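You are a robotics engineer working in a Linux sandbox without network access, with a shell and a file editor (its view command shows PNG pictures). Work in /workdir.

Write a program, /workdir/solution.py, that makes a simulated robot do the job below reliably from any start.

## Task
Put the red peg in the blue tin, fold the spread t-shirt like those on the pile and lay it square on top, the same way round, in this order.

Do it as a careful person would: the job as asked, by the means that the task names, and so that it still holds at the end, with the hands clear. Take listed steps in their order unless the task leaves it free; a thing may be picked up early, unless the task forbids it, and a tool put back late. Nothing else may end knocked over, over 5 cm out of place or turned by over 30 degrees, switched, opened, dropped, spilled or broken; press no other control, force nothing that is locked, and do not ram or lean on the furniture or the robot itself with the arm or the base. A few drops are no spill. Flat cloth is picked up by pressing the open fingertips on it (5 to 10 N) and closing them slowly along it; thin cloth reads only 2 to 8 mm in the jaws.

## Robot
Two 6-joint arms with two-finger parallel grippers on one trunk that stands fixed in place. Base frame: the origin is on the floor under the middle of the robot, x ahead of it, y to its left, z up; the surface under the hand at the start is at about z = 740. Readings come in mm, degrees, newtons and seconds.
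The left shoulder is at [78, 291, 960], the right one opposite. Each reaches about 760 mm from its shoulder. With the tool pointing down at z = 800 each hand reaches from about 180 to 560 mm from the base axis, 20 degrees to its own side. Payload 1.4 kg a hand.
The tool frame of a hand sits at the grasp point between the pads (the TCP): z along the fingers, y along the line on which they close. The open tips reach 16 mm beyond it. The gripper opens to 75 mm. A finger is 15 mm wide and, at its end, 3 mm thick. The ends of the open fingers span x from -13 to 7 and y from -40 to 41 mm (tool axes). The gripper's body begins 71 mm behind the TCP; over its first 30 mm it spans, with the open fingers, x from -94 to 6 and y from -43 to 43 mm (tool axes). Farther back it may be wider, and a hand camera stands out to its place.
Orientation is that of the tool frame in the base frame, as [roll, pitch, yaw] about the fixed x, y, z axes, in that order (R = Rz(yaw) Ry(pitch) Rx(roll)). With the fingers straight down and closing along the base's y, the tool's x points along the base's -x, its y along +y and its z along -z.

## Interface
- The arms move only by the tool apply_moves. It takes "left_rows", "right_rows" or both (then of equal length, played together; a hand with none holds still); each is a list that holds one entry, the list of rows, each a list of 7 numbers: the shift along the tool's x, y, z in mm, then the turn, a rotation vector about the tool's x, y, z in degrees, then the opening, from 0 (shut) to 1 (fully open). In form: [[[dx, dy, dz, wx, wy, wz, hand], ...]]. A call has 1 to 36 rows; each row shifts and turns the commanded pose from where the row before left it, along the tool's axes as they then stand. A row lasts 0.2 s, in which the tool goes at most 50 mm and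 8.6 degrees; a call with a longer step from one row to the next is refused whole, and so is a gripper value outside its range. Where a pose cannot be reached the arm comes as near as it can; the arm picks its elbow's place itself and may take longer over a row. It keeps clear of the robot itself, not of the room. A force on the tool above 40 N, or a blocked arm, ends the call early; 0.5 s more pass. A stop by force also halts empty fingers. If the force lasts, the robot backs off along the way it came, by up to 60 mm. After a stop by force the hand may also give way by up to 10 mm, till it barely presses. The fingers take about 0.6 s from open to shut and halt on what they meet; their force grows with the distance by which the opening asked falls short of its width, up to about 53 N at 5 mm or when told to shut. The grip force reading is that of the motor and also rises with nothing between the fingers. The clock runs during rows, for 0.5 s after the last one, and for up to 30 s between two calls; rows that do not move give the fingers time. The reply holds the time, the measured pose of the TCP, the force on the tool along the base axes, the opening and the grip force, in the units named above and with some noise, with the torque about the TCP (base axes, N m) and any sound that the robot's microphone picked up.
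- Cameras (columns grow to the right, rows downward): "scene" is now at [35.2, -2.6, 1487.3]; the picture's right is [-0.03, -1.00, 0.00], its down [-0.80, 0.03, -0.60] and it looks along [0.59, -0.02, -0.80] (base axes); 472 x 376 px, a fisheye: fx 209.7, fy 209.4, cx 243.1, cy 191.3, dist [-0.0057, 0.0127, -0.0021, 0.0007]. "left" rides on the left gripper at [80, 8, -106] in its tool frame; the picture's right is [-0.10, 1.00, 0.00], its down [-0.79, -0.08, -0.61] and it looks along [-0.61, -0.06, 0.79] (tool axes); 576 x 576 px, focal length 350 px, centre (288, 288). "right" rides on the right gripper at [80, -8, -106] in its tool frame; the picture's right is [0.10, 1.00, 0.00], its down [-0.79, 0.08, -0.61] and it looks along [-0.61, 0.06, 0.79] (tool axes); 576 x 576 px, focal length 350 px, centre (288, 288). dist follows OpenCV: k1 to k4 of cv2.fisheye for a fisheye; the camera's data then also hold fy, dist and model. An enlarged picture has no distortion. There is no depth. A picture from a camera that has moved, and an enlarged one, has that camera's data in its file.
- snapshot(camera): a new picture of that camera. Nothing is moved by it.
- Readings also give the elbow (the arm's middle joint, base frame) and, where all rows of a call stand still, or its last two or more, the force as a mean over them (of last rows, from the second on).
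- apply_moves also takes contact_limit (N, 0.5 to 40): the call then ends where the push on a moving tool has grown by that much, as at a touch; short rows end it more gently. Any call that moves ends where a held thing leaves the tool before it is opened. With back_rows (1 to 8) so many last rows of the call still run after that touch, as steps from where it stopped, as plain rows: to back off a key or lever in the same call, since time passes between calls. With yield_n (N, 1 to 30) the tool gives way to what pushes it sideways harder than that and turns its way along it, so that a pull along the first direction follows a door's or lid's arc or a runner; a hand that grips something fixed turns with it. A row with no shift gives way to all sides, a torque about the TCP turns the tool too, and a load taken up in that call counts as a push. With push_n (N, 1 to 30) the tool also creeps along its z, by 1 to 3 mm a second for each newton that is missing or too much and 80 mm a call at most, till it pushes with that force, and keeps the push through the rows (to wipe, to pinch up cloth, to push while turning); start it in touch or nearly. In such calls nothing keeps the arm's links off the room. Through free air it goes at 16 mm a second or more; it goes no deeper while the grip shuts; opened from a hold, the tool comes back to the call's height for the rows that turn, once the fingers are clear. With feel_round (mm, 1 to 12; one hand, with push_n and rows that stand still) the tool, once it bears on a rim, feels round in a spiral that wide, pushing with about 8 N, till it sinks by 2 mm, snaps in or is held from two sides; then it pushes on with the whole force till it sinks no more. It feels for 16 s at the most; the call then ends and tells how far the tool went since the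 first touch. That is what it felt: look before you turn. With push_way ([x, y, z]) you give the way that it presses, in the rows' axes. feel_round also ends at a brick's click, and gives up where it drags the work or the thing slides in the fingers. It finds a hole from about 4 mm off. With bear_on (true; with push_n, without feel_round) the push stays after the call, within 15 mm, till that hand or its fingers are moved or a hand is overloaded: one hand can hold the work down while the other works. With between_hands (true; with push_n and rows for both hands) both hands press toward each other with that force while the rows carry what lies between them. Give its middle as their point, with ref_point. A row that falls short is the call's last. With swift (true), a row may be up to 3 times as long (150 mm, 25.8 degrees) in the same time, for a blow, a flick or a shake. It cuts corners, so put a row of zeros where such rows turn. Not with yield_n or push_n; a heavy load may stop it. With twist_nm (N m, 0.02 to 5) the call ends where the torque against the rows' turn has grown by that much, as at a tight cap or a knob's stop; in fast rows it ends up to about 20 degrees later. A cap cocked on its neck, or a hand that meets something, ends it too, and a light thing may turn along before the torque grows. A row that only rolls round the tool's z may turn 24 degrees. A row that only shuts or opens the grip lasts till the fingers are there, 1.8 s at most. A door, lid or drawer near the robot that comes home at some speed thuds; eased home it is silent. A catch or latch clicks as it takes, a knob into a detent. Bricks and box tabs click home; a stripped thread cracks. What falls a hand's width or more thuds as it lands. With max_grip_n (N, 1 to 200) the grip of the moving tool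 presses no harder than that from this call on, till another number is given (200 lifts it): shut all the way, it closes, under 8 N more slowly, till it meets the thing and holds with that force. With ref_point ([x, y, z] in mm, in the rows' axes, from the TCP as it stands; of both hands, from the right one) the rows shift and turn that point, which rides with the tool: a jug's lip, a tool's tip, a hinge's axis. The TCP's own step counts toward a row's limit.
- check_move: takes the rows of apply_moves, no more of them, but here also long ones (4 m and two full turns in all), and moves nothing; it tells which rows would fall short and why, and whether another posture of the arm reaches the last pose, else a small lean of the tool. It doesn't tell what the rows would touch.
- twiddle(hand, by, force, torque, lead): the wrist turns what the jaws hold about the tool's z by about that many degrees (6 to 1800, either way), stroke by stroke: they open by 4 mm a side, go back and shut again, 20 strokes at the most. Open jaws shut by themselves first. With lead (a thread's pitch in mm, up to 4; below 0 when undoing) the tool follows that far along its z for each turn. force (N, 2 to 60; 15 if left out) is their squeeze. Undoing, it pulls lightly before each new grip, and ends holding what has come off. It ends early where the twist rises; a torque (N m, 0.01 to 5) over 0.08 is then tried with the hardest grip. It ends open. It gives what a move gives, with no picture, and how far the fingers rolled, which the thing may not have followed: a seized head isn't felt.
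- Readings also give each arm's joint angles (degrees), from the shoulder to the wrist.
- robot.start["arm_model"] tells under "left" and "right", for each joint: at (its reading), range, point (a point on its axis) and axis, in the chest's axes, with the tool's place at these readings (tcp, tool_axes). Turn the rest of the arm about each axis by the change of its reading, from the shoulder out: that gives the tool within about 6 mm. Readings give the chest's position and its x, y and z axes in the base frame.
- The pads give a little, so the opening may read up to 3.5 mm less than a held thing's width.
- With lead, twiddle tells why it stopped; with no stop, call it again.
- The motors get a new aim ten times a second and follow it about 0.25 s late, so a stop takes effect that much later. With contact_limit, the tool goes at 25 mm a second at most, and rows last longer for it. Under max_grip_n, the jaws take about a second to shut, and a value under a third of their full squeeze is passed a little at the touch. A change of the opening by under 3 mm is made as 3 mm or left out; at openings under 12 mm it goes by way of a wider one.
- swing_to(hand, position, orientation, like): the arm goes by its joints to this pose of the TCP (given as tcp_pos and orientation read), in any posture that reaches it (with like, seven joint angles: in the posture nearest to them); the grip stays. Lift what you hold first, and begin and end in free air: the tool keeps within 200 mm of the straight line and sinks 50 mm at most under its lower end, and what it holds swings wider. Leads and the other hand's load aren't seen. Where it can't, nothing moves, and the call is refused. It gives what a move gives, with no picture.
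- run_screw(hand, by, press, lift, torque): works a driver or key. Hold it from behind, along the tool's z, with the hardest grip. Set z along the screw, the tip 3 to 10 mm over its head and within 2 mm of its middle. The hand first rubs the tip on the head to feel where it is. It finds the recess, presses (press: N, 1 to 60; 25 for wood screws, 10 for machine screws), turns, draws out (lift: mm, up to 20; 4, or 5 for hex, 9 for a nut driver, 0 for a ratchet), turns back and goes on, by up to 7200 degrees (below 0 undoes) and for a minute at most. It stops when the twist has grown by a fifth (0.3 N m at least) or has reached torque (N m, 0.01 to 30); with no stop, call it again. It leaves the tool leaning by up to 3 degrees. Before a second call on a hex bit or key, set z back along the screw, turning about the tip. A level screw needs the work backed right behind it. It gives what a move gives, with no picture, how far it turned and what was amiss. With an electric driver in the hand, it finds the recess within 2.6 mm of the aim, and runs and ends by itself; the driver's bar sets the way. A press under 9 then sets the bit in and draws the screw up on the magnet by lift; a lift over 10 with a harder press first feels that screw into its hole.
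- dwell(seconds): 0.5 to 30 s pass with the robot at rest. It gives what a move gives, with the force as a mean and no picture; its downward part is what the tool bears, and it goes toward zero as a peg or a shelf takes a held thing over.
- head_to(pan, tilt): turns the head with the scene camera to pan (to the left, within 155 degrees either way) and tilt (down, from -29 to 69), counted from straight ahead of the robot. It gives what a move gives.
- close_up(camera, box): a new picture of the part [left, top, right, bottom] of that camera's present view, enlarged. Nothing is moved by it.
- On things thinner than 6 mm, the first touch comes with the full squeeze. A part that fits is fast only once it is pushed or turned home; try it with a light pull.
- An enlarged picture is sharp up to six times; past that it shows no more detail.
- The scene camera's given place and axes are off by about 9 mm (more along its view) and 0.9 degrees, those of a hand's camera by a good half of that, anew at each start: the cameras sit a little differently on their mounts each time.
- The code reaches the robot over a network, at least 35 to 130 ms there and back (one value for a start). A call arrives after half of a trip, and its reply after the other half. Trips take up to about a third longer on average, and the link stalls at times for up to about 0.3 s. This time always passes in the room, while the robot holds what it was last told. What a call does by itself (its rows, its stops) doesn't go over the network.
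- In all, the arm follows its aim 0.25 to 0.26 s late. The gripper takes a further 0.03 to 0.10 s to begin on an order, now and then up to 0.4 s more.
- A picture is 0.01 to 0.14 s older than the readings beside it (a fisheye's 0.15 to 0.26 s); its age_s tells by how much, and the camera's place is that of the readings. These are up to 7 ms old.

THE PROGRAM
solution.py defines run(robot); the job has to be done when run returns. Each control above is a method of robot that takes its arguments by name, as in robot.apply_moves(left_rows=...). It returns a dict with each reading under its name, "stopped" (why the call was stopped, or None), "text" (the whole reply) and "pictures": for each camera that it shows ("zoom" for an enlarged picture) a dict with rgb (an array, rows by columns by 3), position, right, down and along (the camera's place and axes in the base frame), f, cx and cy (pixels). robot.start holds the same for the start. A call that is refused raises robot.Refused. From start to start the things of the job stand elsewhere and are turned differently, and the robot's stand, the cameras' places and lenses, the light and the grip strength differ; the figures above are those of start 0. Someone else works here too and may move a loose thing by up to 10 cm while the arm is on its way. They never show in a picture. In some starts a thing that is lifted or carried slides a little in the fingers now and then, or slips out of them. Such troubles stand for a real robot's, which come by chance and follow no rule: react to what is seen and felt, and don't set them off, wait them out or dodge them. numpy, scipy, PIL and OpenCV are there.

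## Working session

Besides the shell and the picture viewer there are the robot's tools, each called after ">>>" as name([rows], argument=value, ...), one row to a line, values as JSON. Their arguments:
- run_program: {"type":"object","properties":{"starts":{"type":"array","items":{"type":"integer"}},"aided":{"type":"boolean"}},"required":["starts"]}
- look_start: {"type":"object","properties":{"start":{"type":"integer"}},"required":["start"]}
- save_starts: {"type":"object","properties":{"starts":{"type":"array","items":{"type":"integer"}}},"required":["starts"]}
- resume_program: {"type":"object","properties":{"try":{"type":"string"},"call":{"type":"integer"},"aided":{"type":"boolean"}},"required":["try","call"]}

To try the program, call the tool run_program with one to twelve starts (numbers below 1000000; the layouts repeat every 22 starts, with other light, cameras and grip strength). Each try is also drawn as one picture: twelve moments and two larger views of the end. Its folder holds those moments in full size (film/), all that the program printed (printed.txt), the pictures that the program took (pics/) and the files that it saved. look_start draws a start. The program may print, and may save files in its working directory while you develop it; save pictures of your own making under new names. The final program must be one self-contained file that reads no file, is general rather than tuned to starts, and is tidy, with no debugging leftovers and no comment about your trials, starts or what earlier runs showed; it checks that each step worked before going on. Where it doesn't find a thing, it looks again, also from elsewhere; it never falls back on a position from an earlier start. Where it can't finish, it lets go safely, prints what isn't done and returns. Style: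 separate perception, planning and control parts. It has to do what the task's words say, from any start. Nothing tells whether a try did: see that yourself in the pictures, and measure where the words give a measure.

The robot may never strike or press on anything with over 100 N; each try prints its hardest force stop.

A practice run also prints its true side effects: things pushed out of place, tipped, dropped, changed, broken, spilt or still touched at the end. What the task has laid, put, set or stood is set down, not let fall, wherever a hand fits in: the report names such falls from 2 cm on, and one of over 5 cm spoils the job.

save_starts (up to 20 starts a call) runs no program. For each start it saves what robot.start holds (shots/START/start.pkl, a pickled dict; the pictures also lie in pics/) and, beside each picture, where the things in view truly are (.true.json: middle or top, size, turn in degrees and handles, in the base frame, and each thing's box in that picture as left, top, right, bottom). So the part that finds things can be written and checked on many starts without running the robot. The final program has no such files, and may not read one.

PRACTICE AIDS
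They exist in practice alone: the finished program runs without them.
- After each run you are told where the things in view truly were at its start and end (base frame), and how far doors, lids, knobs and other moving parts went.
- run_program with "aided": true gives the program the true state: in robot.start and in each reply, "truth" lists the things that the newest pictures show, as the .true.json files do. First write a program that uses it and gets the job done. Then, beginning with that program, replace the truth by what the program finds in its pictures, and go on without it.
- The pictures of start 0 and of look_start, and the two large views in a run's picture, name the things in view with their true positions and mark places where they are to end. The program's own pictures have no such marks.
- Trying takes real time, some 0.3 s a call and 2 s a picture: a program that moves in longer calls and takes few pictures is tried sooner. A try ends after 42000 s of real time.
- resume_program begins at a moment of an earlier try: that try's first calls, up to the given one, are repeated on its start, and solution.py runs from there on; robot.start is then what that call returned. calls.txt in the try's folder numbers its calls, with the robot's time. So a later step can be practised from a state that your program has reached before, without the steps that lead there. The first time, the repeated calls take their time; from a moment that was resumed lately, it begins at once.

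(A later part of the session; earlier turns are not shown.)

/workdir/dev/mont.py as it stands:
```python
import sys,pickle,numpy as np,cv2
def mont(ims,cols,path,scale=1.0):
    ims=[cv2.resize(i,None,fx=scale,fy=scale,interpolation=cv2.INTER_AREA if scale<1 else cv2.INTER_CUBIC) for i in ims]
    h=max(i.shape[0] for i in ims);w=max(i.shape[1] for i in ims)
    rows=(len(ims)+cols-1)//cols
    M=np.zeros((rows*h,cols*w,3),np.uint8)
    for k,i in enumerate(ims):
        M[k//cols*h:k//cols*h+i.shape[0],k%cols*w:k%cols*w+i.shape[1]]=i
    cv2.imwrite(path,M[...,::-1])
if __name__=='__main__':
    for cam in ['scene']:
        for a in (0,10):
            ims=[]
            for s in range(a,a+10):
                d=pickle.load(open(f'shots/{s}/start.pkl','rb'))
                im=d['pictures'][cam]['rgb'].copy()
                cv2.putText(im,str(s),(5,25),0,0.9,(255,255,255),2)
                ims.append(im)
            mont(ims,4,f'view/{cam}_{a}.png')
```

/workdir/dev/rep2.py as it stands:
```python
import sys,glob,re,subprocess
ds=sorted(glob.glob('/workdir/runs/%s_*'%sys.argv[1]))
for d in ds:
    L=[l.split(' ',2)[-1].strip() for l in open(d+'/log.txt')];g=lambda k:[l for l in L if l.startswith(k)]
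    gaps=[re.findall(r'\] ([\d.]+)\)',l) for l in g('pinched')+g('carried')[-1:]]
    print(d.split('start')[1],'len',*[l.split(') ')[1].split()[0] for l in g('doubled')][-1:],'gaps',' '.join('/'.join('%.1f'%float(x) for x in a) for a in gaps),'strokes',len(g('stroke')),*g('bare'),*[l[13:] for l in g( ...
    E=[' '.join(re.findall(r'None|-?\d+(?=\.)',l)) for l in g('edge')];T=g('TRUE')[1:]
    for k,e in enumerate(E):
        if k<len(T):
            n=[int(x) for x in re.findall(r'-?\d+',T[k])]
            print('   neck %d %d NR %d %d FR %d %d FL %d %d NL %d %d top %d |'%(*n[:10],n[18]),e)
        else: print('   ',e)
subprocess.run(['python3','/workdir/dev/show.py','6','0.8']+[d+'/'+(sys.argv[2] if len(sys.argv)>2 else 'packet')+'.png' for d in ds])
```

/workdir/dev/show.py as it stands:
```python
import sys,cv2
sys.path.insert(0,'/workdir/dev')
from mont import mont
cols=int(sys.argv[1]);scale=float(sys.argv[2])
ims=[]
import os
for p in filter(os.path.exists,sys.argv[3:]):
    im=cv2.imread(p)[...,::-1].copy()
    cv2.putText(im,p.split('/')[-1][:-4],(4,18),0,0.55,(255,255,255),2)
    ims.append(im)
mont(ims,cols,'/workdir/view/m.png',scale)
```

>>> run_program(starts=[330,331,333,335,336,337,339,341,343,345,350,351], aided=true)

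```text
start 330: the program ran to its end; ended at 334 s after 213 calls; force stops 0; side effects: none; picture: runs/027_start330/film.png
truly, at the start (base frame, mm): red peg middle [444.0, 122.0, 748.0], turned 6.0 degrees; blue tin inside top [420.0, 232.0, 744.0], turned -24.0 degrees; yellow t-shirt middle [501.0, -139.0, 742.0], its own corners (two of the hem, then the upper outer ends) [[253.0, 2.0, 742.0], [288.0, -329.0, 742.0], [642.0, -378.0, 743.0], [589.0, 124.0, 743.0]], the middle of its top edge [703.0, -118.0, 742.0], 100% lying open; blue tin middle [420.0, 232.0, 763.0], turned -114.0 degrees
truly, at the end (base frame, mm): red peg middle [422.0, 233.0, 752.0], turned -10.0 degrees; blue tin inside top [420.0, 232.0, 744.0], turned -24.0 degrees; yellow t-shirt middle [400.0, -516.0, 796.0], its own corners (two of the hem, then the upper outer ends) [[506.0, -496.0, 783.0], [478.0, -529.0, 783.0], [437.0, -491.0, 783.0], [413.0, -561.0, 800.0]], the middle of its top edge [514.0, -525.0, 783.0], 27% lying open; blue tin middle [420.0, 232.0, 763.0], turned -114.0 degrees; folded yellow t-shirt middle [412.0, -517.0, 771.0], turned -94.0 degrees; folded yellow t-shirt middle [422.0, -525.0, 750.0], turned -96.0 degrees; medium clay pot middle [360.0, 760.0, 1141.0], turned 0.0 degrees

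start 331: the program ran to its end; ended at 322 s after 222 calls; force stops 0; side effects: shirt pile was pushed out of place; picture: runs/027_start331/film.png
truly, at the start (base frame, mm): red peg middle [498.0, 79.0, 748.0], turned -12.0 degrees; blue tin inside top [555.0, 174.0, 744.0], turned -8.0 degrees; yellow t-shirt middle [501.0, -189.0, 742.0], its own corners (two of the hem, then the upper outer ends) [[253.0, -48.0, 742.0], [288.0, -379.0, 742.0], [642.0, -428.0, 743.0], [589.0, 74.0, 743.0]], the middle of its top edge [703.0, -168.0, 742.0], 100% lying open; blue tin middle [555.0, 174.0, 763.0], turned -98.0 degrees; folded yellow t-shirt middle [471.0, -564.0, 771.0], turned -74.0 degrees; folded yellow t-shirt middle [484.0, -563.0, 750.0], turned -77.0 degrees
truly, at the end (base frame, mm): red peg middle [552.0, 174.0, 752.0], turned -11.0 degrees; blue tin inside top [555.0, 175.0, 744.0], turned -8.0 degrees; yellow t-shirt middle [462.0, -277.0, 797.0], its own corners (two of the hem, then the upper outer ends) [[557.0, -244.0, 784.0], [552.0, -299.0, 783.0], [522.0, -284.0, 782.0], [452.0, -285.0, 797.0]], the middle of its top edge [565.0, -296.0, 787.0], 26% lying open; blue tin middle [555.0, 175.0, 763.0], turned -98.0 degrees; medium clay pot middle [360.0, 710.0, 1141.0], turned 0.0 degrees; folded yellow t-shirt middle [446.0, -278.0, 771.0], turned -103.0 degrees; folded yellow t-shirt middle [454.0, -287.0, 750.0], turned -105.0 degrees
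FAILED Trouble('the shirt does not lie square on the pile')

start 333: the program ran to its end; ended at 371 s after 234 calls; force stops 0; side effects: none; picture: runs/027_start333/film.png
truly, at the start (base frame, mm): red peg middle [303.0, 119.0, 748.0], turned -51.0 degrees; blue tin inside top [471.0, 271.0, 744.0], turned 35.0 degrees; yellow t-shirt middle [451.0, -139.0, 742.0], its own corners (two of the hem, then the upper outer ends) [[203.0, 2.0, 742.0], [238.0, -329.0, 742.0], [592.0, -378.0, 743.0], [539.0, 124.0, 743.0]], the middle of its top edge [653.0, -118.0, 742.0], 100% lying open; blue tin middle [471.0, 271.0, 763.0], turned -55.0 degrees; folded yellow t-shirt middle [330.0, -514.0, 771.0], turned -90.0 degrees; folded yellow t-shirt middle [341.0, -523.0, 750.0], turned -93.0 degrees
truly, at the end (base frame, mm): red peg middle [472.0, 272.0, 752.0], turned -4.0 degrees; blue tin inside top [471.0, 271.0, 744.0], turned 35.0 degrees; yellow t-shirt middle [317.0, -503.0, 795.0], its own corners (two of the hem, then the upper outer ends) [[411.0, -461.0, 783.0], [399.0, -510.0, 783.0], [327.0, -473.0, 782.0], [357.0, -540.0, 804.0]], the middle of its top edge [429.0, -504.0, 784.0], 28% lying open; folded yellow t-shirt middle [327.0, -503.0, 771.0], turned -86.0 degrees; folded yellow t-shirt middle [340.0, -503.0, 750.0], turned -88.0 degrees; blue tin middle [471.0, 271.0, 763.0], turned -55.0 degrees

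start 335: the program ran to its end; ended at 405 s after 250 calls; force stops 0; side effects: none; picture: runs/027_start335/film.png
truly, at the start (base frame, mm): red peg middle [451.0, 90.0, 748.0], turned -19.0 degrees; blue tin inside top [450.0, 221.0, 744.0], turned 25.0 degrees; yellow t-shirt middle [501.0, -189.0, 742.0], its own corners (two of the hem, then the upper outer ends) [[253.0, -48.0, 742.0], [288.0, -379.0, 742.0], [642.0, -428.0, 743.0], [589.0, 74.0, 743.0]], the middle of its top edge [703.0, -168.0, 742.0], 100% lying open; blue tin middle [450.0, 221.0, 763.0], turned -65.0 degrees
truly, at the end (base frame, mm): red peg middle [451.0, 220.0, 752.0], turned -12.0 degrees; blue tin inside top [450.0, 221.0, 744.0], turned 25.0 degrees; yellow t-shirt middle [459.0, -552.0, 795.0], its own corners (two of the hem, then the upper outer ends) [[564.0, -539.0, 783.0], [538.0, -558.0, 783.0], [474.0, -528.0, 783.0], [471.0, -592.0, 798.0]], the middle of its top edge [566.0, -574.0, 783.0], 27% lying open; blue tin middle [450.0, 221.0, 763.0], turned -65.0 degrees; folded yellow t-shirt middle [466.0, -552.0, 771.0], turned -97.0 degrees; folded yellow t-shirt middle [476.0, -562.0, 750.0], turned -99.0 degrees; medium clay pot middle [360.0, 710.0, 1141.0], turned 0.0 degrees

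start 336: the program ran to its end; ended at 331 s after 206 calls; force stops 0; side effects: none; picture: runs/027_start336/film.png
truly, at the start (base frame, mm): red peg middle [404.0, 158.0, 748.0], turned 6.0 degrees; blue tin inside top [362.0, 278.0, 744.0], turned -30.0 degrees; yellow t-shirt middle [501.0, -89.0, 742.0], its own corners (two of the hem, then the upper outer ends) [[253.0, 52.0, 742.0], [288.0, -279.0, 742.0], [642.0, -328.0, 743.0], [589.0, 174.0, 743.0]], the middle of its top edge [703.0, -68.0, 742.0], 100% lying open; blue tin middle [362.0, 278.0, 763.0], turned -120.0 degrees; folded yellow t-shirt middle [397.0, -425.0, 771.0], turned -98.0 degrees
truly, at the end (base frame, mm): red peg middle [363.0, 276.0, 752.0], turned 0.0 degrees; blue tin inside top [362.0, 278.0, 744.0], turned -30.0 degrees; yellow t-shirt middle [397.0, -417.0, 795.0], its own corners (two of the hem, then the upper outer ends) [[507.0, -396.0, 783.0], [475.0, -436.0, 783.0], [424.0, -393.0, 782.0], [413.0, -458.0, 798.0]], the middle of its top edge [505.0, -442.0, 785.0], 28% lying open; blue tin middle [362.0, 278.0, 763.0], turned -120.0 degrees; folded yellow t-shirt middle [400.0, -423.0, 771.0], turned -102.0 degrees; folded yellow t-shirt middle [409.0, -433.0, 750.0], turned -104.0 degrees

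start 337: the program ran to its end; ended at 353 s after 232 calls; force stops 0; side effects: none; picture: runs/027_start337/film.png
truly, at the start (base frame, mm): red peg middle [321.0, 37.0, 748.0], turned -10.0 degrees; blue tin inside top [350.0, 261.0, 744.0], turned 33.0 degrees; yellow t-shirt middle [451.0, -139.0, 742.0], its own corners (two of the hem, then the upper outer ends) [[203.0, 2.0, 742.0], [238.0, -329.0, 742.0], [592.0, -378.0, 743.0], [539.0, 124.0, 743.0]], the middle of its top edge [653.0, -118.0, 742.0], 100% lying open; blue tin middle [350.0, 261.0, 763.0], turned -57.0 degrees
truly, at the end (base frame, mm): red peg middle [347.0, 262.0, 752.0], turned -10.0 degrees; blue tin inside top [350.0, 261.0, 744.0], turned 33.0 degrees; yellow t-shirt middle [367.0, -513.0, 794.0], its own corners (two of the hem, then the upper outer ends) [[432.0, -468.0, 798.0], [447.0, -533.0, 783.0], [399.0, -477.0, 782.0], [380.0, -546.0, 797.0]], the middle of its top edge [476.0, -546.0, 784.0], 29% lying open; blue tin middle [350.0, 261.0, 763.0], turned -57.0 degrees; folded yellow t-shirt middle [374.0, -517.0, 771.0], turned -102.0 degrees; folded yellow t-shirt middle [382.0, -527.0, 750.0], turned -102.0 degrees

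start 339: the program ran to its end; ended at 385 s after 231 calls; force stops 0; side effects: none; picture: runs/027_start339/film.png
truly, at the start (base frame, mm): red peg middle [550.0, 253.0, 748.0], turned 13.0 degrees; blue tin inside top [340.0, 268.0, 744.0], turned -1.0 degrees; yellow t-shirt middle [501.0, -39.0, 742.0], its own corners (two of the hem, then the upper outer ends) [[253.0, 102.0, 742.0], [288.0, -229.0, 742.0], [642.0, -278.0, 743.0], [589.0, 224.0, 743.0]], the middle of its top edge [703.0, -18.0, 742.0], 100% lying open; blue tin middle [340.0, 268.0, 763.0], turned -91.0 degrees; folded yellow t-shirt middle [407.0, -396.0, 771.0], turned -77.0 degrees; folded yellow t-shirt middle [420.0, -395.0, 750.0], turned -80.0 degrees; medium clay pot middle [360.0, 860.0, 1141.0], turned 0.0 degrees
truly, at the end (base frame, mm): red peg middle [340.0, 269.0, 752.0], turned -7.0 degrees; blue tin inside top [340.0, 268.0, 744.0], turned -1.0 degrees; yellow t-shirt middle [400.0, -403.0, 794.0], its own corners (two of the hem, then the upper outer ends) [[498.0, -351.0, 783.0], [473.0, -385.0, 783.0], [387.0, -364.0, 783.0], [439.0, -436.0, 796.0]], the middle of its top edge [513.0, -379.0, 784.0], 28% lying open; blue tin middle [340.0, 268.0, 763.0], turned -91.0 degrees; folded yellow t-shirt middle [408.0, -396.0, 771.0], turned -78.0 degrees; folded yellow t-shirt middle [421.0, -393.0, 750.0], turned -80.0 degrees

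start 341: the program ran to its end; ended at 404 s after 257 calls; force stops 0; side effects: none; picture: runs/027_start341/film.png
truly, at the start (base frame, mm): red peg middle [443.0, -4.0, 748.0], turned 4.0 degrees; blue tin inside top [513.0, 126.0, 744.0], turned -59.0 degrees; yellow t-shirt middle [551.0, -239.0, 742.0], its own corners (two of the hem, then the upper outer ends) [[303.0, -98.0, 742.0], [338.0, -429.0, 742.0], [692.0, -478.0, 743.0], [639.0, 24.0, 743.0]], the middle of its top edge [753.0, -218.0, 742.0], 100% lying open; blue tin middle [513.0, 126.0, 763.0], turned -149.0 degrees; folded yellow t-shirt middle [469.0, -583.0, 771.0], turned -112.0 degrees; folded yellow t-shirt middle [474.0, -590.0, 750.0], turned -115.0 degrees
truly, at the end (base frame, mm): red peg middle [511.0, 126.0, 752.0], turned -16.0 degrees; blue tin inside top [513.0, 126.0, 744.0], turned -59.0 degrees; yellow t-shirt middle [452.0, -575.0, 794.0], its own corners (two of the hem, then the upper outer ends) [[555.0, -593.0, 783.0], [515.0, -595.0, 783.0], [466.0, -540.0, 783.0], [463.0, -626.0, 794.0]], the middle of its top edge [558.0, -625.0, 784.0], 29% lying open; blue tin middle [513.0, 126.0, 763.0], turned -149.0 degrees; medium clay pot middle [410.0, 660.0, 1141.0], turned 0.0 degrees; folded yellow t-shirt middle [465.0, -580.0, 771.0], turned -111.0 degrees; folded yellow t-shirt middle [472.0, -584.0, 750.0], turned -113.0 degrees

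start 343: the program ran to its end; ended at 374 s after 239 calls; force stops 0; side effects: none; picture: runs/027_start343/film.png
truly, at the start (base frame, mm): red peg middle [329.0, 74.0, 748.0], turned 1.0 degrees; blue tin inside top [595.0, 268.0, 744.0], turned -19.0 degrees; yellow t-shirt middle [501.0, -139.0, 742.0], its own corners (two of the hem, then the upper outer ends) [[253.0, 2.0, 742.0], [288.0, -329.0, 742.0], [642.0, -378.0, 743.0], [589.0, 124.0, 743.0]], the middle of its top edge [703.0, -118.0, 742.0], 100% lying open; blue tin middle [595.0, 268.0, 763.0], turned -109.0 degrees; folded yellow t-shirt middle [438.0, -518.0, 771.0], turned -104.0 degrees
truly, at the end (base frame, mm): red peg middle [598.0, 263.0, 752.0], turned -6.0 degrees; blue tin inside top [595.0, 268.0, 744.0], turned -19.0 degrees; yellow t-shirt middle [432.0, -518.0, 793.0], its own corners (two of the hem, then the upper outer ends) [[537.0, -512.0, 783.0], [511.0, -539.0, 783.0], [450.0, -486.0, 782.0], [443.0, -560.0, 791.0]], the middle of its top edge [543.0, -551.0, 783.0], 28% lying open; folded yellow t-shirt middle [439.0, -519.0, 771.0], turned -104.0 degrees; folded yellow t-shirt middle [448.0, -527.0, 750.0], turned -106.0 degrees; blue tin middle [595.0, 268.0, 763.0], turned -109.0 degrees

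start 345: the program ran to its end; ended at 455 s after 276 calls; force stops 0; side effects: none; picture: runs/027_start345/film.png
truly, at the start (base frame, mm): red peg middle [462.0, 66.0, 748.0], turned -31.0 degrees; blue tin inside top [515.0, 171.0, 744.0], turned -1.0 degrees; yellow t-shirt middle [551.0, -189.0, 742.0], its own corners (two of the hem, then the upper outer ends) [[303.0, -48.0, 742.0], [338.0, -379.0, 742.0], [692.0, -428.0, 743.0], [639.0, 74.0, 743.0]], the middle of its top edge [753.0, -168.0, 742.0], 100% lying open; blue tin middle [515.0, 171.0, 763.0], turned -91.0 degrees
truly, at the end (base frame, mm): red peg middle [515.0, 174.0, 752.0], turned -18.0 degrees; blue tin inside top [515.0, 171.0, 744.0], turned -1.0 degrees; yellow t-shirt middle [488.0, -578.0, 794.0], its own corners (two of the hem, then the upper outer ends) [[583.0, -541.0, 783.0], [566.0, -570.0, 783.0], [522.0, -544.0, 784.0], [510.0, -609.0, 792.0]], the middle of its top edge [602.0, -587.0, 783.0], 29% lying open; blue tin middle [515.0, 171.0, 763.0], turned -91.0 degrees; folded yellow t-shirt middle [492.0, -580.0, 771.0], turned -92.0 degrees; folded yellow t-shirt middle [502.0, -584.0, 750.0], turned -94.0 degrees; medium clay pot middle [410.0, 710.0, 1141.0], turned 0.0 degrees

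start 350: the program ran to its end; ended at 388 s after 238 calls; force stops 0; side effects: none; picture: runs/027_start350/film.png
truly, at the start (base frame, mm): red peg middle [543.0, 296.0, 748.0], turned -9.0 degrees; blue tin inside top [354.0, 242.0, 744.0], turned -19.0 degrees; yellow t-shirt middle [501.0, -39.0, 742.0], its own corners (two of the hem, then the upper outer ends) [[253.0, 102.0, 742.0], [288.0, -229.0, 742.0], [642.0, -278.0, 743.0], [589.0, 224.0, 743.0]], the middle of its top edge [703.0, -18.0, 742.0], 100% lying open; blue tin middle [354.0, 242.0, 763.0], turned -109.0 degrees; folded yellow t-shirt middle [440.0, -404.0, 771.0], turned -76.0 degrees
truly, at the end (base frame, mm): red peg middle [360.0, 241.0, 752.0], turned -9.0 degrees; blue tin inside top [354.0, 242.0, 744.0], turned -19.0 degrees; yellow t-shirt middle [436.0, -405.0, 795.0], its own corners (two of the hem, then the upper outer ends) [[531.0, -358.0, 783.0], [528.0, -385.0, 783.0], [422.0, -361.0, 783.0], [459.0, -441.0, 800.0]], the middle of its top edge [540.0, -378.0, 791.0], 27% lying open; blue tin middle [354.0, 242.0, 763.0], turned -109.0 degrees; folded yellow t-shirt middle [447.0, -402.0, 771.0], turned -76.0 degrees; folded yellow t-shirt middle [459.0, -398.0, 750.0], turned -77.0 degrees

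start 351: the program ran to its end; ended at 364 s after 232 calls; force stops 0; side effects: none; picture: runs/027_start351/film.png
truly, at the start (base frame, mm): red peg middle [445.0, 71.0, 748.0], turned 17.0 degrees; blue tin inside top [524.0, 185.0, 744.0], turned 10.0 degrees; yellow t-shirt middle [501.0, -189.0, 742.0], its own corners (two of the hem, then the upper outer ends) [[253.0, -48.0, 742.0], [288.0, -379.0, 742.0], [642.0, -428.0, 743.0], [589.0, 74.0, 743.0]], the middle of its top edge [703.0, -168.0, 742.0], 100% lying open; blue tin middle [524.0, 185.0, 763.0], turned -80.0 degrees
truly, at the end (base frame, mm): red peg middle [526.0, 186.0, 752.0], turned -12.0 degrees; blue tin inside top [524.0, 185.0, 744.0], turned 10.0 degrees; yellow t-shirt middle [419.0, -577.0, 794.0], its own corners (two of the hem, then the upper outer ends) [[478.0, -506.0, 783.0], [482.0, -528.0, 783.0], [421.0, -537.0, 783.0], [457.0, -586.0, 804.0]], the middle of its top edge [524.0, -534.0, 783.0], 28% lying open; folded yellow t-shirt middle [427.0, -571.0, 771.0], turned -60.0 degrees; blue tin middle [524.0, 185.0, 763.0], turned -80.0 degrees; folded yellow t-shirt middle [437.0, -574.0, 750.0], turned -60.0 degrees; medium clay pot middle [360.0, 710.0, 1141.0], turned 0.0 degrees
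```

```bash
cd /workdir; python3 dev/rep2.py 027 packet
```

```text
330 len 227.7 gaps 3.2/3.2 7.5/7.0 6.4/6.7 strokes 6 bare 88.0 off [ 6.9 -0.8] -1.00 29.5
   neck 100 -5 NR -116 -72 FR 100 -76 FL 113 48 NL -105 81 top 833 | 6 16 21 14 23 25
   neck 102 0 NR -115 -69 FR 96 -77 FL 93 88 NL -101 95 top 831 | 0 12 17 12 20 21
331 len 227.7 gaps 3.1/2.1 2.5/6.1 2.5/4.6 strokes 4 bare 88.0 off [ 27.2 -18.8] 10.5 38.2 off [ 25.9 -18.9] 10.0 1.17 off [ 25.1 -18.4] 10.0 0.44 TROUBLE find_laid the shirt does not lie square on the pile TROUBLE find_laid the shirt does not lie square on the pile TROUBLE find_laid the shirt does not lie square on the pile Traceback (most recent call last):
   neck 118 7 NR -94 -52 FR 130 -73 FL 100 77 NL -105 78 top 834 | -1 0 1 6 9 11
   neck 120 9 NR -90 -47 FR 129 -75 FL 108 88 NL -90 92 top 826 | -2 -1 1 1 6 9
333 len 230.9 gaps 2.7/3.1 5.1/6.6 4.7/6.2 strokes 6 bare 89.0 off [4.5 3.8] -2.50 29.8
   neck 99 -11 NR -117 -64 FR 89 -88 FL 117 37 NL -113 85 top 829 | -3 0 5 13 15 17
   neck 102 0 NR -120 -60 FR 89 -86 FL 90 93 NL -109 89 top 822 | -2 -1 4 10 12 14
   neck 103 -6 NR -122 -62 FR 94 -88 FL 94 92 NL -110 90 top 820 | 
335 len 225.9 gaps 3.2/2.1 7.2/6.5 6.0/6.0 strokes 9 bare 89.0 off [11.6 -8. ] 1.50 33.3
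   neck 99 -14 NR -108 -73 FR 98 -96 FL 116 39 NL -101 78 top 835 | 5 11 14 18 18 19
   neck 102 -6 NR -115 -62 FR 95 -95 FL 98 83 NL -97 89 top 833 | 2 8 11 12 13 14
   neck 100 -11 NR -110 -74 FR 99 -92 FL 100 78 NL -98 92 top 822 | 
336 len 228.9 gaps 2.6/2.9 7.0/6.7 6.4/6.4 strokes 4 bare 88.0 off [11.8 -0.4] 1.50 30.4
   neck 103 -6 NR -118 -67 FR 99 -96 FL 112 46 NL -109 86 top 830 | -3 2 9 17 18 19
   neck 106 3 NR -111 -57 FR 103 -85 FL 100 92 NL -101 98 top 828 | -2 -1 4 12 13 14
337 len 230.0 gaps 2.3/2.0 7.0/7.8 6.7/7.5 strokes 6 bare 88.0 off [10.2 -8.2] 1.50 33.7
   neck 101 -14 NR -114 -52 FR 98 -105 FL 115 37 NL -111 77 top 831 | -2 11 15 20 22 23
   neck 105 -5 NR -95 -67 FR 100 -97 FL 91 92 NL -99 89 top 829 | -2 9 13 17 17 18
   neck 106 -9 NR -111 -52 FR 99 -100 FL 93 89 NL -100 87 top 823 | 
339 len 227.4 gaps 2.7/3.0 6.8/6.5 6.5/6.1 strokes 4 bare 89.0 off [ 6.4 -2.3] -1.50 31.5
   neck 100 -14 NR -89 -118 FR 98 -89 FL 96 64 NL -106 76 top 827 | 27 33 35 15 21 26
   neck 100 -10 NR -98 -91 FR 95 -93 FL 93 65 NL -108 75 top 836 | 14 17 21 14 16 17
   neck 106 -4 NR -98 -91 FR 97 -92 FL 89 90 NL -104 82 top 830 | 14 18 23 13 15 16
   neck 107 -5 NR -99 -91 FR 98 -94 FL 91 91 NL -102 82 top 823 | 
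341 len 224.9 gaps 2.3/2.1 4.4/6.8 3.6/6.2 strokes 8 bare 88.0 off [1.4 8.4] -7.0 33.4
   neck 97 -7 NR -96 -111 FR 85 -97 FL 114 41 NL -109 82 top 825 | 26 30 32 21 23 23
   neck 95 -12 NR -101 -96 FR 82 -99 FL 90 66 NL -111 83 top 831 | 18 18 21 20 21 22
   neck 100 -8 NR -102 -95 FR 82 -95 FL 93 89 NL -98 100 top 829 | 13 14 21 16 18 19
   neck 102 -8 NR -110 -88 FR 84 -97 FL 94 89 NL -98 98 top 820 | 
343 len 228.5 gaps 3.1/3.3 7.3/7.7 3.5/7.7 strokes 7 bare 88.0 off [ 8.4 -4.8] -3.5 28.9
   neck 105 -8 NR -108 -91 FR 100 -93 FL 118 40 NL -107 77 top 828 | 22 23 24 17 19 21
   neck 108 -5 NR -106 -88 FR 101 -93 FL 93 90 NL -101 90 top 825 | 19 20 21 16 18 19
   neck 108 -6 NR -111 -81 FR 101 -93 FL 95 91 NL -101 90 top 819 | 
345 len 224.8 gaps 2.7/3.1 7.4/6.2 4.3/5.5 strokes 9 bare 89.0 off [14.2 -5.5] 0.50 30.8
   neck 104 0 NR -80 -122 FR 102 -99 FL 86 74 NL -110 85 top 826 | 20 36 45 29 29 31
   neck 101 -8 NR -79 -108 FR 103 -90 FL 87 73 NL -109 84 top 824 | 14 23 30 10 17 19
   neck 103 4 NR -70 -101 FR 106 -85 FL 115 53 NL -112 85 top 824 | 1 19 28 9 10 10
   neck 110 0 NR -101 -67 FR 106 -86 FL 92 93 NL -100 95 top 822 | -2 14 20 15 18 19
   neck 110 -5 NR -108 -64 FR 104 -93 FL 97 93 NL -98 96 top 816 | 
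350 len 224.7 gaps 2.8/2.8 7.3/4.9 4.5/4.5 strokes 8 bare 88.0 off [2.2 0.1] -2.50 30.5
   neck 92 -5 NR -88 -115 FR 99 -93 FL 95 68 NL -113 80 top 824 | 15 30 39 20 21 22
   neck 92 -5 NR -99 -80 FR 98 -85 FL 96 67 NL -113 79 top 829 | 4 12 25 9 12 13
   neck 96 1 NR -98 -80 FR 100 -83 FL 101 83 NL -105 88 top 829 | 2 13 25 8 9 10
351 len 237.4 gaps 2.1/3.1 6.7/7.1 4.2/6.9 strokes 6 bare 89.0 off [ 3.3 -9.4] -0.50 29.9
   neck 101 -18 NR -125 -69 FR 100 -90 FL 109 30 NL -113 79 top 839 | 2 6 10 15 18 19
   neck 101 -11 NR -118 -63 FR 104 -81 FL 91 91 NL -103 92 top 821 | -4 3 6 10 12 13
   neck 102 -16 NR -119 -66 FR 104 -87 FL 91 89 NL -107 86 top 815 | 
```

View /workdir/view/m.png

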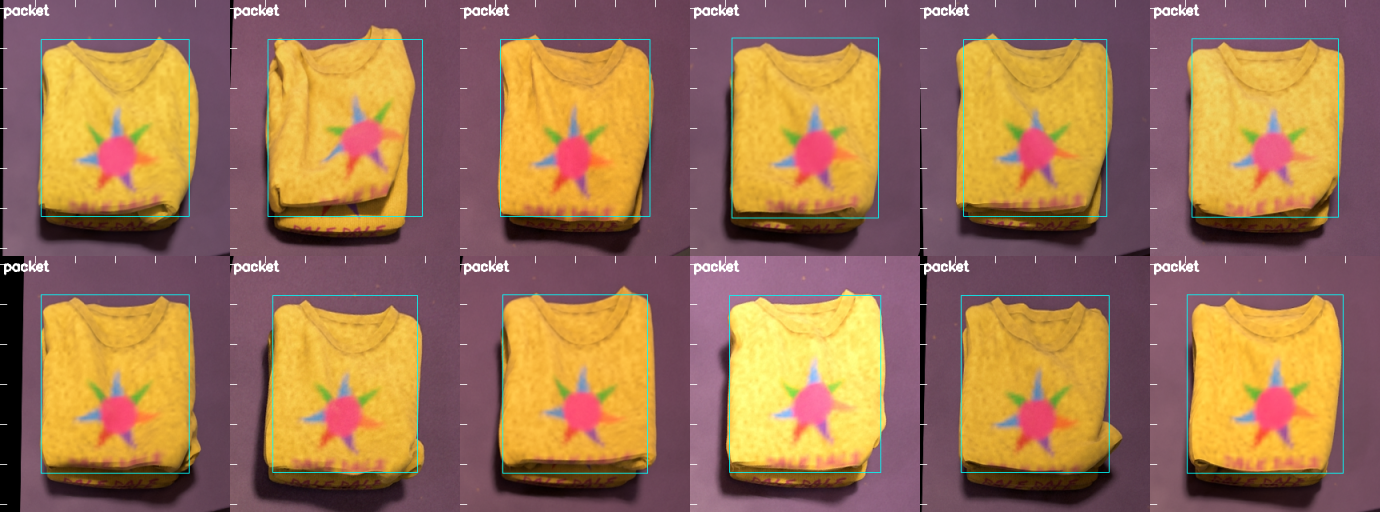

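```bash
cd /workdir; cut -c1-260 runs/027_start331/log.txt | sed -n '8,60p'; grep -h ' press ' runs/027_*/log.txt | cut -d' ' -f3- | paste - - - -; python3 dev/show.py 5 0.9 runs/027_start33[3579]/pressed.png runs/027_start34[135]/pressed.png runs/027_start351/pressed.png
```

```text
t=136.7 w=124 tin ([546.5 172.7] 49.6 37.2) -> ([541.1 166.5] 50.2 37.4)
t=137.8 w=126 tin ([541.1 166.5] 50.2 37.4) -> ([541.3 167.5] 50.1 37.4)
t=140.3 w=129 at tin -1.55
t=143.4 w=132 in tin ([543.1 167.9] 50.8 37.7) (([544.2 167.3] -15.6) 64.6 16.0 15.9)
t=146.8 w=134 checkpoint pegtotin
t=146.8 w=135 motif [0. 0.] 0.00 0.98
t=146.8 w=135 misshape 0.74
t=146.8 w=136 motif [0. 0.] 0.00 0.91
t=146.8 w=150 places ([460.2 -25. ] -90.0) ([ 425.2 -275. ] -15.0) 4.9 (91 315)
t=164.8 w=165 motif [0. 0.] 0.00 0.96
t=166.1 w=177 pressed {l:([ 0.5 -3.3 10.8] 9.2) r:([ 3.3 -1.7 10. ] 7.6)}
t=169.4 w=273 pinched {l:([ 1.4 -3.9  0.1] 3.1) r:([ 1.8 -0.6 -3.9] 2.10)}
t=175.8 w=415 carried {l:([ -6.2   3.  -16.9] 3.1) r:([ 3.5  1.4 -2.9] 2.10)}
t=177.4 w=450 carried {l:([-9.5 -2.2  5.1] 3.1) r:([ 2.3 -1.9 -3.4] 2.10)}
t=180.3 w=537 carried {l:([-2.  -1.9  7.8] 3.1) r:([ 6.  -3.1  2.5] 2.10)}
t=188.6 w=607 motif [-17.  20.] -1.50 0.93
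t=188.6 w=607 doubled ([481.9 110.9] -91.5) 226.7 (59.0 65.0)
t=189.8 w=608 checkpoint foldhalf
t=189.8 w=609 truth ((471.0 -564.0 771.0 16.0) (484.0 -563.0 750.0 13.0))
t=189.8 w=610 motif [0. 0.] 0.00 0.91
t=194.7 w=615 beside 1.92
t=203.3 w=628 motif [11.9 -1.2] -8.5 0.93
t=203.3 w=628 stroke 1 (21.2 125.0 -0.21) did (23.1 117.6 -0.36) at -28.1 96.4 left 194.4
t=208.1 w=633 beside 1.42
t=214.9 w=643 motif [ 0.9 -7.9] 3.0 0.93
t=214.9 w=643 stroke 1 (-7.6 45.0 0.16) did (-5.3 39.8 0.22) at 42.2 91.9 left 178.2
t=219.6 w=647 beside 0.93
t=228.4 w=660 motif [7. 1.] 0.50 0.93
t=228.4 w=660 stroke 1 (-17.0 100.0 -0.03) did (-9.5 101.3 -0.02) at 14.1 88.6 left 73.9
t=232.5 w=663 beside 2.21
t=238.2 w=671 motif [ 1. -6.] 0.50 0.93
t=238.2 w=671 stroke 1 (-5.1 30.1 -0.37) did (-5.1 24.5 -0.36) at -70.3 89.5 left 11.4
t=239.5 w=673 checkpoint fetchpile
t=239.5 w=674 motif [0. 0.] 0.00 0.93
t=239.5 w=675 TRUE neck (7 183) NR FR FL NL ((165 230) (161 398) (-228 296) (-190 192)) own ((159 228) (-140 170) (-206 244) (135 321)) 771 0.52
t=239.5 w=676 motif [ 6. -0.] 0.00 0.93
t=239.5 w=676 doubled ([481.9 111.9] -91.5) 227.7 (58.0 65.0)
t=239.5 w=676 bare 88.0
t=252.4 w=708 motif [0. 0.] 0.00 0.93
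t=253.7 w=732 pressed {l:([ 9.8 -5.1 20.3] 6.4) r:([ 2.8  6.1 14.8] 6.5)}
t=256.7 w=817 pinched {l:([ 1.1 -1.7 -1.5] 2.50) r:([-0.7  4.2  1.2] 6.1)}
t=265.3 w=981 carried {l:([ 6.4  1.7 -3.3] 2.50) r:([-4.4 -0.6 -8.2] 4.8)}
t=266.5 w=1005 carried {l:([ 5.6 -3.9 -7. ] 2.50) r:([-2.5  5.   2.5] 4.8)}
t=267.8 w=1028 carried {l:([ 3.9 -2.4 -2.3] 2.50) r:([-6.   2.5  0.8] 4.8)}
t=269.9 w=1068 carried {l:([ 2.6  1.7 -2.1] 2.50) r:([-7.1  2.2 -3.4] 4.6)}
t=272.3 w=1116 carried {l:([ 1.9 -1.2  4.4] 2.50) r:([-5.8  0.7  2.5] 4.6)}
t=273.7 w=1157 carried {l:([ 0.2 -5.3 11.2] 2.50) r:([-6.2 -0.   2.6] 4.6)}
t=273.7 w=1160 edge ([-1.  0.  1.] [ 6.  9. 11.])
t=273.7 w=1166 TRUE neck (118 7) NR FR FL NL ((-94 -52) (130 -73) (100 77) (-105 78)) own ((94 55) (107 3) (75 11) (1 -9)) 834 0.25
t=289.3 w=1481 edge ([-2. -1.  1.] [1. 6. 9.])
t=289.3 w=1482 TRUE neck (120 9) NR FR FL NL ((-90 -47) (129 -75) (108 88) (-90 92)) own ((101 58) (108 3) (75 11) (7 -5)) 826 0.26
t=289.3 w=1482 released ()
t=290.6 w=1483 checkpoint foldsides
press -80 -70 7.2 2.37	press -80 65 10.2 5.0	press 60 65 8.3 4.9	press 60 -70 8.5 4.5
press -80 -70 16.6 8.0	press -80 65 17.6 8.0	press 60 65 9.5 6.7	press 60 -70 10.1 6.7
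press -80 -70 6.1 1.24	press -80 65 14.5 6.9	press 60 65 7.8 6.8	press 60 -70 8.0 4.1
press -80 -70 10.6 6.2	press -80 65 12.4 6.7	press 60 65 8.3 4.8	press 60 -70 9.5 4.1
press -80 -70 12.6 6.9	press -80 65 10.4 8.8	press 60 65 10.1 6.6	press 60 -70 5.5 5.6
press -80 -70 10.2 8.4	press -80 65 14.3 7.4	press 60 65 6.9 5.7	press 60 -70 6.2 6.1
press -80 -70 8.1 1.32	press -80 65 10.7 3.2	press 60 65 5.3 3.6	press 60 -70 6.1 2.40
press -80 -70 7.3 2.79	press -80 65 7.1 4.0	press 60 65 4.7 2.32	press 60 -70 4.7 3.7
```

View /workdir/view/m.png

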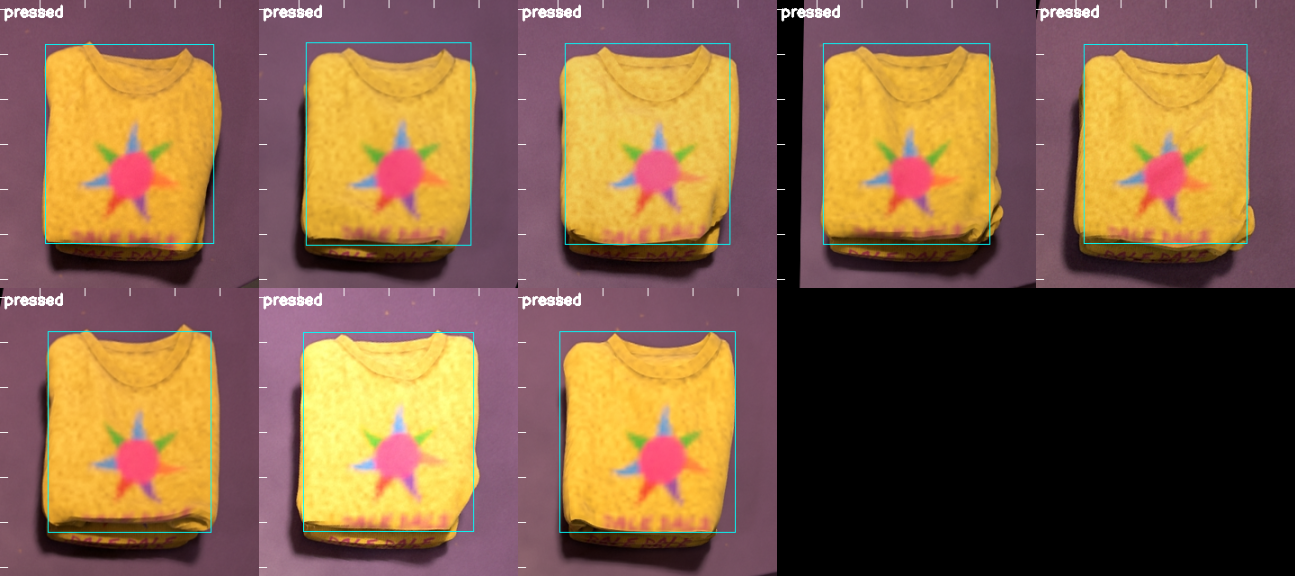

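```bash
cd /workdir; for d in runs/02[2-7]_*; do [ -f $d/log.txt ] || continue; python3 - $d <<'E'
import sys,re
d=sys.argv[1];L=[l.split(' ',2)[-1].strip() for l in open(d+'/log.txt')]
i=[k for k,l in enumerate(L) if l.startswith('checkpoint fetchpile')]
if i:
    L2=L[i[0]:]
    print(d[5:],*[l[8:] for l in L2 if l.startswith(('pressed','pinched'))],*[l[:70] for l in L2 if l.startswith('TROUBLE')],*[l[12:] for l in L2 if l.startswith('packet print')][:1])
E
done
```

```text
024_start264 {l:([ 1.1 -2.6 10.9] 5.7) r:([-1.1  3.  13.2] 7.8)} {l:([ 0.1 -3.1 -1.5] 4.6) r:([-1.3  1.8 -3.2] 8.3)} TROUBLE return_pile a move ended early: stopped in row 3 (right hand): TROUBLE return_pile a move ended early: stopped in row 3 (right hand):  off [-0.3 -1.4] 4.0 27.6
024_start265 {l:([ 2.5 -2.9 12.8] 6.0) r:([ 4.7  4.  17.4] 5.9)} {l:([ 1.6 -3.2  1.8] 8.1) r:([-0.2  4.9  6.6] 6.3)}  off [ 7.7 -3.5] 5.5 15.5
024_start267 {l:([ 1.6 -1.3 14. ] 7.2) r:([-0.1  4.3 14.7] 6.1)} {l:([-1.8 -0.7  1.9] 5.0) r:([ 1.3  2.1 -1.7] 5.0)}  off [-0.6  0.9] 1.50 29.9
024_start270 {l:([ 3.2 -2.8 12.6] 5.1) r:([-0.8  3.7 12. ] 5.8)} {l:([ 4.3 -4.1  5.6] 3.6) r:([0.2 5.1 0.7] 5.4)}  off [ 3.6 -4. ] 10.0 29.8
024_start274 {l:([ 1.6  0.2 12.7] 7.9) r:([ 0.3  4.8 15.4] 6.8)} {l:([ 4.1 -1.  -1.9] 7.6) r:([-0.5  3.5 -1.6] 5.2)}  off [11.3 -8.2] 5.0 32.1
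024_start277 {l:([ 3.5 -0.6 12.8] 9.9) r:([ 0.6  1.8 14. ] 6.4)} {l:([ 0.  -0.4 -0. ] 7.0) r:([3.6 3.2 2.2] 6.6)} TROUBLE fold_sides the right hand cannot reach where it should go TROUBLE fold_sides a shirt's print is not to be seen TROUBLE fold_sides a shirt's print is not to be seen
024_start278 {l:([ 0.9 -2.9 13.5] 6.6) r:([ 1.3  4.2 15.3] 6.1)} {l:([-1.8 -2.8 -1.3] 4.3) r:([-1.8  5.4  1.8] 6.6)}  off [5.7 4.5] 3.0 22.3
024_start279 {l:([ 1.6 -4.7 14.1] 6.7) r:([ 5.9  6.7 18.9] 5.2)} {l:([ 2.4 -3.7  0.9] 8.0) r:([-0.3  4.8  2.6] 6.5)}  off [10.6 -4.9] 5.5 25.0
024_start280 {l:([ 2.  -2.4 11.4] 5.8) r:([ 3.5  5.5 16.1] 5.8)} {l:([ 1.7 -2.5 -0.6] 7.6) r:([-1.   3.4  2.4] 5.0)}  off [4.6 3.6] 1.00 16.4
024_start281 {l:([ 5.5 -3.4 17. ] 7.5) r:([-2.1  5.8 18.4] 7.0)} {l:([ 3.3 -6.3  1.3] 6.3) r:([-1.1  6.7  1.2] 4.4)} TROUBLE fold_sides the right hand does not hold the cloth TROUBLE fold_sides the left hand cannot reach where it should go TROUBLE fold_sides the right hand cannot reach where it should go
025_start286 {l:([-0.7 -1.2 12.8] 11.3) r:([ 4.6  3.8 14.3] 8.0)} {l:([-1.7 -1.5 -3.4] 4.8) r:([-0.2  1.2 -5.4] 5.6)}  off [2.5 8.5] -2.00 25.1
025_start287 {l:([ 1.2 -4.1 10.9] 7.7) r:([-1.7  2.  11. ] 5.4)} {l:([ 1.3 -3.2 -1.2] 7.8) r:([-0.9  3.5  1.3] 6.5)}  off [5.5 7.5] -1.00 25.1
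025_start289 {l:([ 1.7 -4.1 13.4] 6.6) r:([ 0.7  5.1 16.2] 7.6)} {l:([-1.6 -3.7 -1.2] 7.1) r:([-1.3  3.2  2.1] 6.9)}  off [2.1 4.1] -2.50 25.0
025_start292 {l:([ 1.7 -1.  13.1] 8.3) r:([-0.2  3.9  9.7] 5.5)} {l:([ 1.8 -2.5 -0.1] 7.5) r:([-1.3  3.8 -2.1] 7.5)}  off [13.  5.] 1.50 26.3
025_start294 {l:([-0.1 -1.7 11.3] 7.4) r:([-1.1  5.4 13.4] 8.0)} {l:([-1.1 -3.  -4.2] 6.8) r:([ 3.3  1.8 -3.7] 7.6)}  off [11.  9.] -1.00 25.0
025_start295 {l:([ 2.5 -1.4 13.2] 6.9) r:([ 5.2  3.2 18. ] 6.3)} {l:([ 2.8 -2.7 -1.7] 3.9) r:([-5.4  0.5 -2.1] 4.8)}  off [10.8 -2.6] 5.5 32.7
025_start297 {l:([ 0.5 -1.1 12.3] 6.6) r:([ 2.7  4.2 12.7] 7.0)} {l:([ 2.3 -3.3  0.2] 7.1) r:([-1.1  3.8  0.7] 5.0)}  off [ 8.4 14. ] -2.50 27.5
025_start299 {l:([ 1.9 -1.9 10.9] 7.1) r:([ 2.   4.8 14. ] 6.9)} {l:([-0.2 -3.1 -2.4] 7.4) r:([0.3 5.3 0.4] 6.8)}  off [ 9.1 13. ] -2.50 25.0
025_start303 {l:([ 4.7 -2.5 15.3] 7.2) r:([-1.7  4.7 14.3] 6.0)} {l:([ 2.9 -2.2  1.9] 7.3) r:([-0.2  5.   1. ] 7.0)}  off [15.8 13.4] 0.50 18.1
026_start308 {l:([ 0.4 -4.1 12. ] 7.5) r:([ 0.   3.1 12.8] 6.1)} {l:([-0.7 -2.2 -0.8] 7.1) r:([-1.8  3.8  1.2] 6.8)}  off [7.9 6.1] -1.50 23.8
026_start310 {l:([ 0.9 -2.4 11.8] 7.7) r:([ 0.6  5.3 14. ] 6.4)} {l:([ 1.  -4.1  0.5] 7.5) r:([0.4 4.5 4.5] 7.5)}  off [1.5 2.1] -2.50 29.0
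026_start312 {l:([ 1.8 -2.8 10.9] 8.9) r:([ 1.8  3.8 15.7] 5.4)} {l:([-1.2 -1.1 -2.8] 7.1) r:([0.9 3.6 2.7] 6.9)}  off [ 9.9 14.8] -1.50 24.0
026_start313 {l:([ 0.7 -2.4 12.2] 8.4) r:([ 2.4  5.1 16.5] 7.0)} {l:([ 0.8 -3.9  0.2] 5.0) r:([-2.2  2.5  1.4] 6.6)}  off [13.4 12.5] -4.0 22.6
026_start315 {l:([ 3.3 -4.4 15.9] 8.4) r:([ 1.7  7.4 18. ] 5.0)} {l:([ 0.9 -3.5  1.2] 5.0) r:([-1.8  3.   2.8] 5.0)}  off [10.8  4.6] 1.00 28.7
026_start318 {l:([ 1.2 -1.5 13.2] 6.7) r:([ 2.9  7.1 16.1] 8.3)} {l:([ 0.5 -2.6 -0. ] 6.4) r:([-0.7  5.2  1.5] 7.3)}  off [4.1 6.4] -6.0 28.8
026_start320 {l:([ 2.4 -0.9 14.2] 5.7) r:([-0.8  2.6 14.4] 9.1)} {l:([ 0.  -0.5 -1.5] 8.0) r:([ 0.8  1.  -0.8] 7.5)} TROUBLE return_pile the pile does not slide to its place  off [13.5 -2.1] 1.00 35.7
026_start322 {l:([ 0.7 -2.1 13.2] 8.3) r:([ 5.   2.8 18.3] 5.2)} {l:([-2.9 -1.9  0.3] 3.4) r:([-3.6  3.2  3.8] 7.4)}  off [6.7 3. ] -3.0 32.6
026_start323 {l:([ 3.1 -2.4 13.4] 6.2) r:([ 2.6  6.  16.2] 6.1)} {l:([ 2.4 -4.8  1.2] 7.3) r:([0.6 6.6 4.6] 6.3)} TROUBLE return_pile the pile does not slide to its place  off [16.7  5.2] -2.00 34.2
026_start324 {l:([ 2.4 -2.7 10. ] 6.4) r:([-1.2  4.4 13. ] 6.6)} {l:([ 0.2 -4.  -2. ] 6.5) r:([-0.6  0.7  0.3] 8.0)}  off [15.7 10.2] 2.00 18.3
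026_start326 {l:([-2.4 -1.7 11.6] 6.9) r:([ 2.   6.  14.2] 6.6)} {l:([ 0.7 -3.6 -0.5] 6.8) r:([0.7 2.4 1.9] 7.3)}  off [7.7 1.9] -5.5 27.5
026_start327 {l:([ 1.9 -4.9 13.1] 7.9) r:([ 1.1  4.2 15.8] 6.0)} {l:([ 2.8 -3.5  0.6] 7.6) r:([-0.2  4.5  1.2] 7.2)}  off [11.7  2.1] 3.0 30.2
027_start330 {l:([ 1.  -1.4 11.7] 8.2) r:([-0.3  3.3 11.8] 7.3)} {l:([-0.7 -1.7  0.1] 7.5) r:([-2.3  2.2 -2.1] 7.0)}  off [ 6.9 -0.8] -1.00 29.5
027_start331 {l:([ 9.8 -5.1 20.3] 6.4) r:([ 2.8  6.1 14.8] 6.5)} {l:([ 1.1 -1.7 -1.5] 2.50) r:([-0.7  4.2  1.2] 6.1)} TROUBLE find_laid the shirt does not lie square on the pile TROUBLE find_laid the shirt does not lie square on the pile TROUBLE find_laid the shirt does not lie square on the pile  off [ 27.2 -18.8] 10.5 38.2
027_start333 {l:([-1.2 -1.1 15.5] 6.9) r:([ 1.9  5.5 15.5] 7.1)} {l:([-1.5 -0.7  0.1] 5.1) r:([-1.5  1.2  0.3] 6.6)}  off [4.5 3.8] -2.50 29.8
027_start335 {l:([ 4.5 -3.2 14.5] 7.2) r:([ 2.2  6.8 15.9] 7.5)} {l:([ 4.2 -3.9  2.9] 7.2) r:([ 2.4  1.7 -1.5] 6.5)}  off [11.6 -8. ] 1.50 33.3
027_start336 {l:([ 1.3 -3.3 11. ] 6.2) r:([ 1.1  6.  13.7] 6.2)} {l:([-0.5 -4.5 -0.4] 7.0) r:([-1.1  5.6  1.8] 6.7)}  off [11.8 -0.4] 1.50 30.4
027_start337 {l:([ 3.9 -2.2 12.5] 7.7) r:([ 1.9  3.8 16.8] 6.9)} {l:([ 1.7 -1.1  1.5] 7.0) r:([-0.8  4.2  2.8] 7.8)}  off [10.2 -8.2] 1.50 33.7
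027_start339 {l:([ 1.6 -3.9 14.5] 7.7) r:([ 5.2  5.  14.5] 5.9)} {l:([ 3.7 -3.3  7. ] 6.8) r:([-1.5  3.1  3.7] 6.5)}  off [ 6.4 -2.3] -1.50 31.5
027_start341 {l:([ 2.5 -5.7 11.8] 7.0) r:([ 2.3  5.3 12.8] 8.4)} {l:([-0.9 -4.3 -1. ] 4.4) r:([-1.9  7.   2.1] 6.8)}  off [1.4 8.4] -7.0 33.4
027_start343 {l:([ 0.6 -1.4 13.4] 5.9) r:([ 2.   5.3 14.9] 6.3)} {l:([-3.2 -1.8 -2.9] 7.3) r:([-3.7  3.1 -4.4] 7.7)}  off [ 8.4 -4.8] -3.5 28.9
027_start345 {l:([ 4.4 -1.7 14.3] 8.7) r:([ 3.6  8.4 16.2] 6.5)} {l:([ 1.6 -2.9  2.5] 7.4) r:([0.3 5.2 2.8] 6.2)}  off [14.2 -5.5] 0.50 30.8
027_start350 {l:([ 1.9 -1.5 10.4] 6.0) r:([ 0.8  4.7 15.9] 8.1)} {l:([ 2.7 -4.1 -1.1] 7.3) r:([0.  0.6 1.1] 4.9)}  off [2.2 0.1] -2.50 30.5
027_start351 {l:([ 2.2 -2.2 10.7] 6.2) r:([ 1.7  5.  12.9] 6.1)} {l:([-0.2 -1.7 -3.6] 6.7) r:([-1.4  4.2  1.3] 7.1)}  off [ 3.3 -9.4] -0.50 29.9
```

```bash
cd /workdir; python3 dev/show.py 4 0.55 runs/027_start*/piece.png; ls runs/027_start331 runs/027_start331/pics | head -80
```

```text
runs/027_start331:
calls.log
calls.txt
ck_fetchpile_239.5.pkl
ck_foldhalf_189.8.pkl
ck_foldsides_290.6.pkl
ck_getready_121.9.pkl
ck_pegtotin_146.8.pkl
film
film.png
held274.png
held289.png
log.txt
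packet.png
pics
piece.png
pile.png
printed.txt
solution.py
track.txt

runs/027_start331/pics:
000_left.json
000_left.png
000_right.json
000_right.png
000_scene.json
000_scene.png
002_scene.json
002_scene.png
005_zoom.json
005_zoom.png
006_zoom.json
006_zoom.png
007_left.json
007_left.png
011_left.json
011_left.png
015_left.json
015_left.png
018_left.json
018_left.png
022_left.json
022_left.png
025_left.json
025_left.png
029_left.json
029_left.png
033_left.json
033_left.png
036_left.json
036_left.png
040_left.json
040_left.png
043_left.json
043_left.png
047_left.json
047_left.png
050_left.json
050_left.png
053_right.json
053_right.png
057_right.json
057_right.png
061_right.json
061_right.png
065_right.json
065_right.png
068_right.json
068_right.png
072_right.json
072_right.png
075_right.json
075_right.png
079_right.json
079_right.png
082_right.json
082_right.png
086_right.json
086_right.png
```

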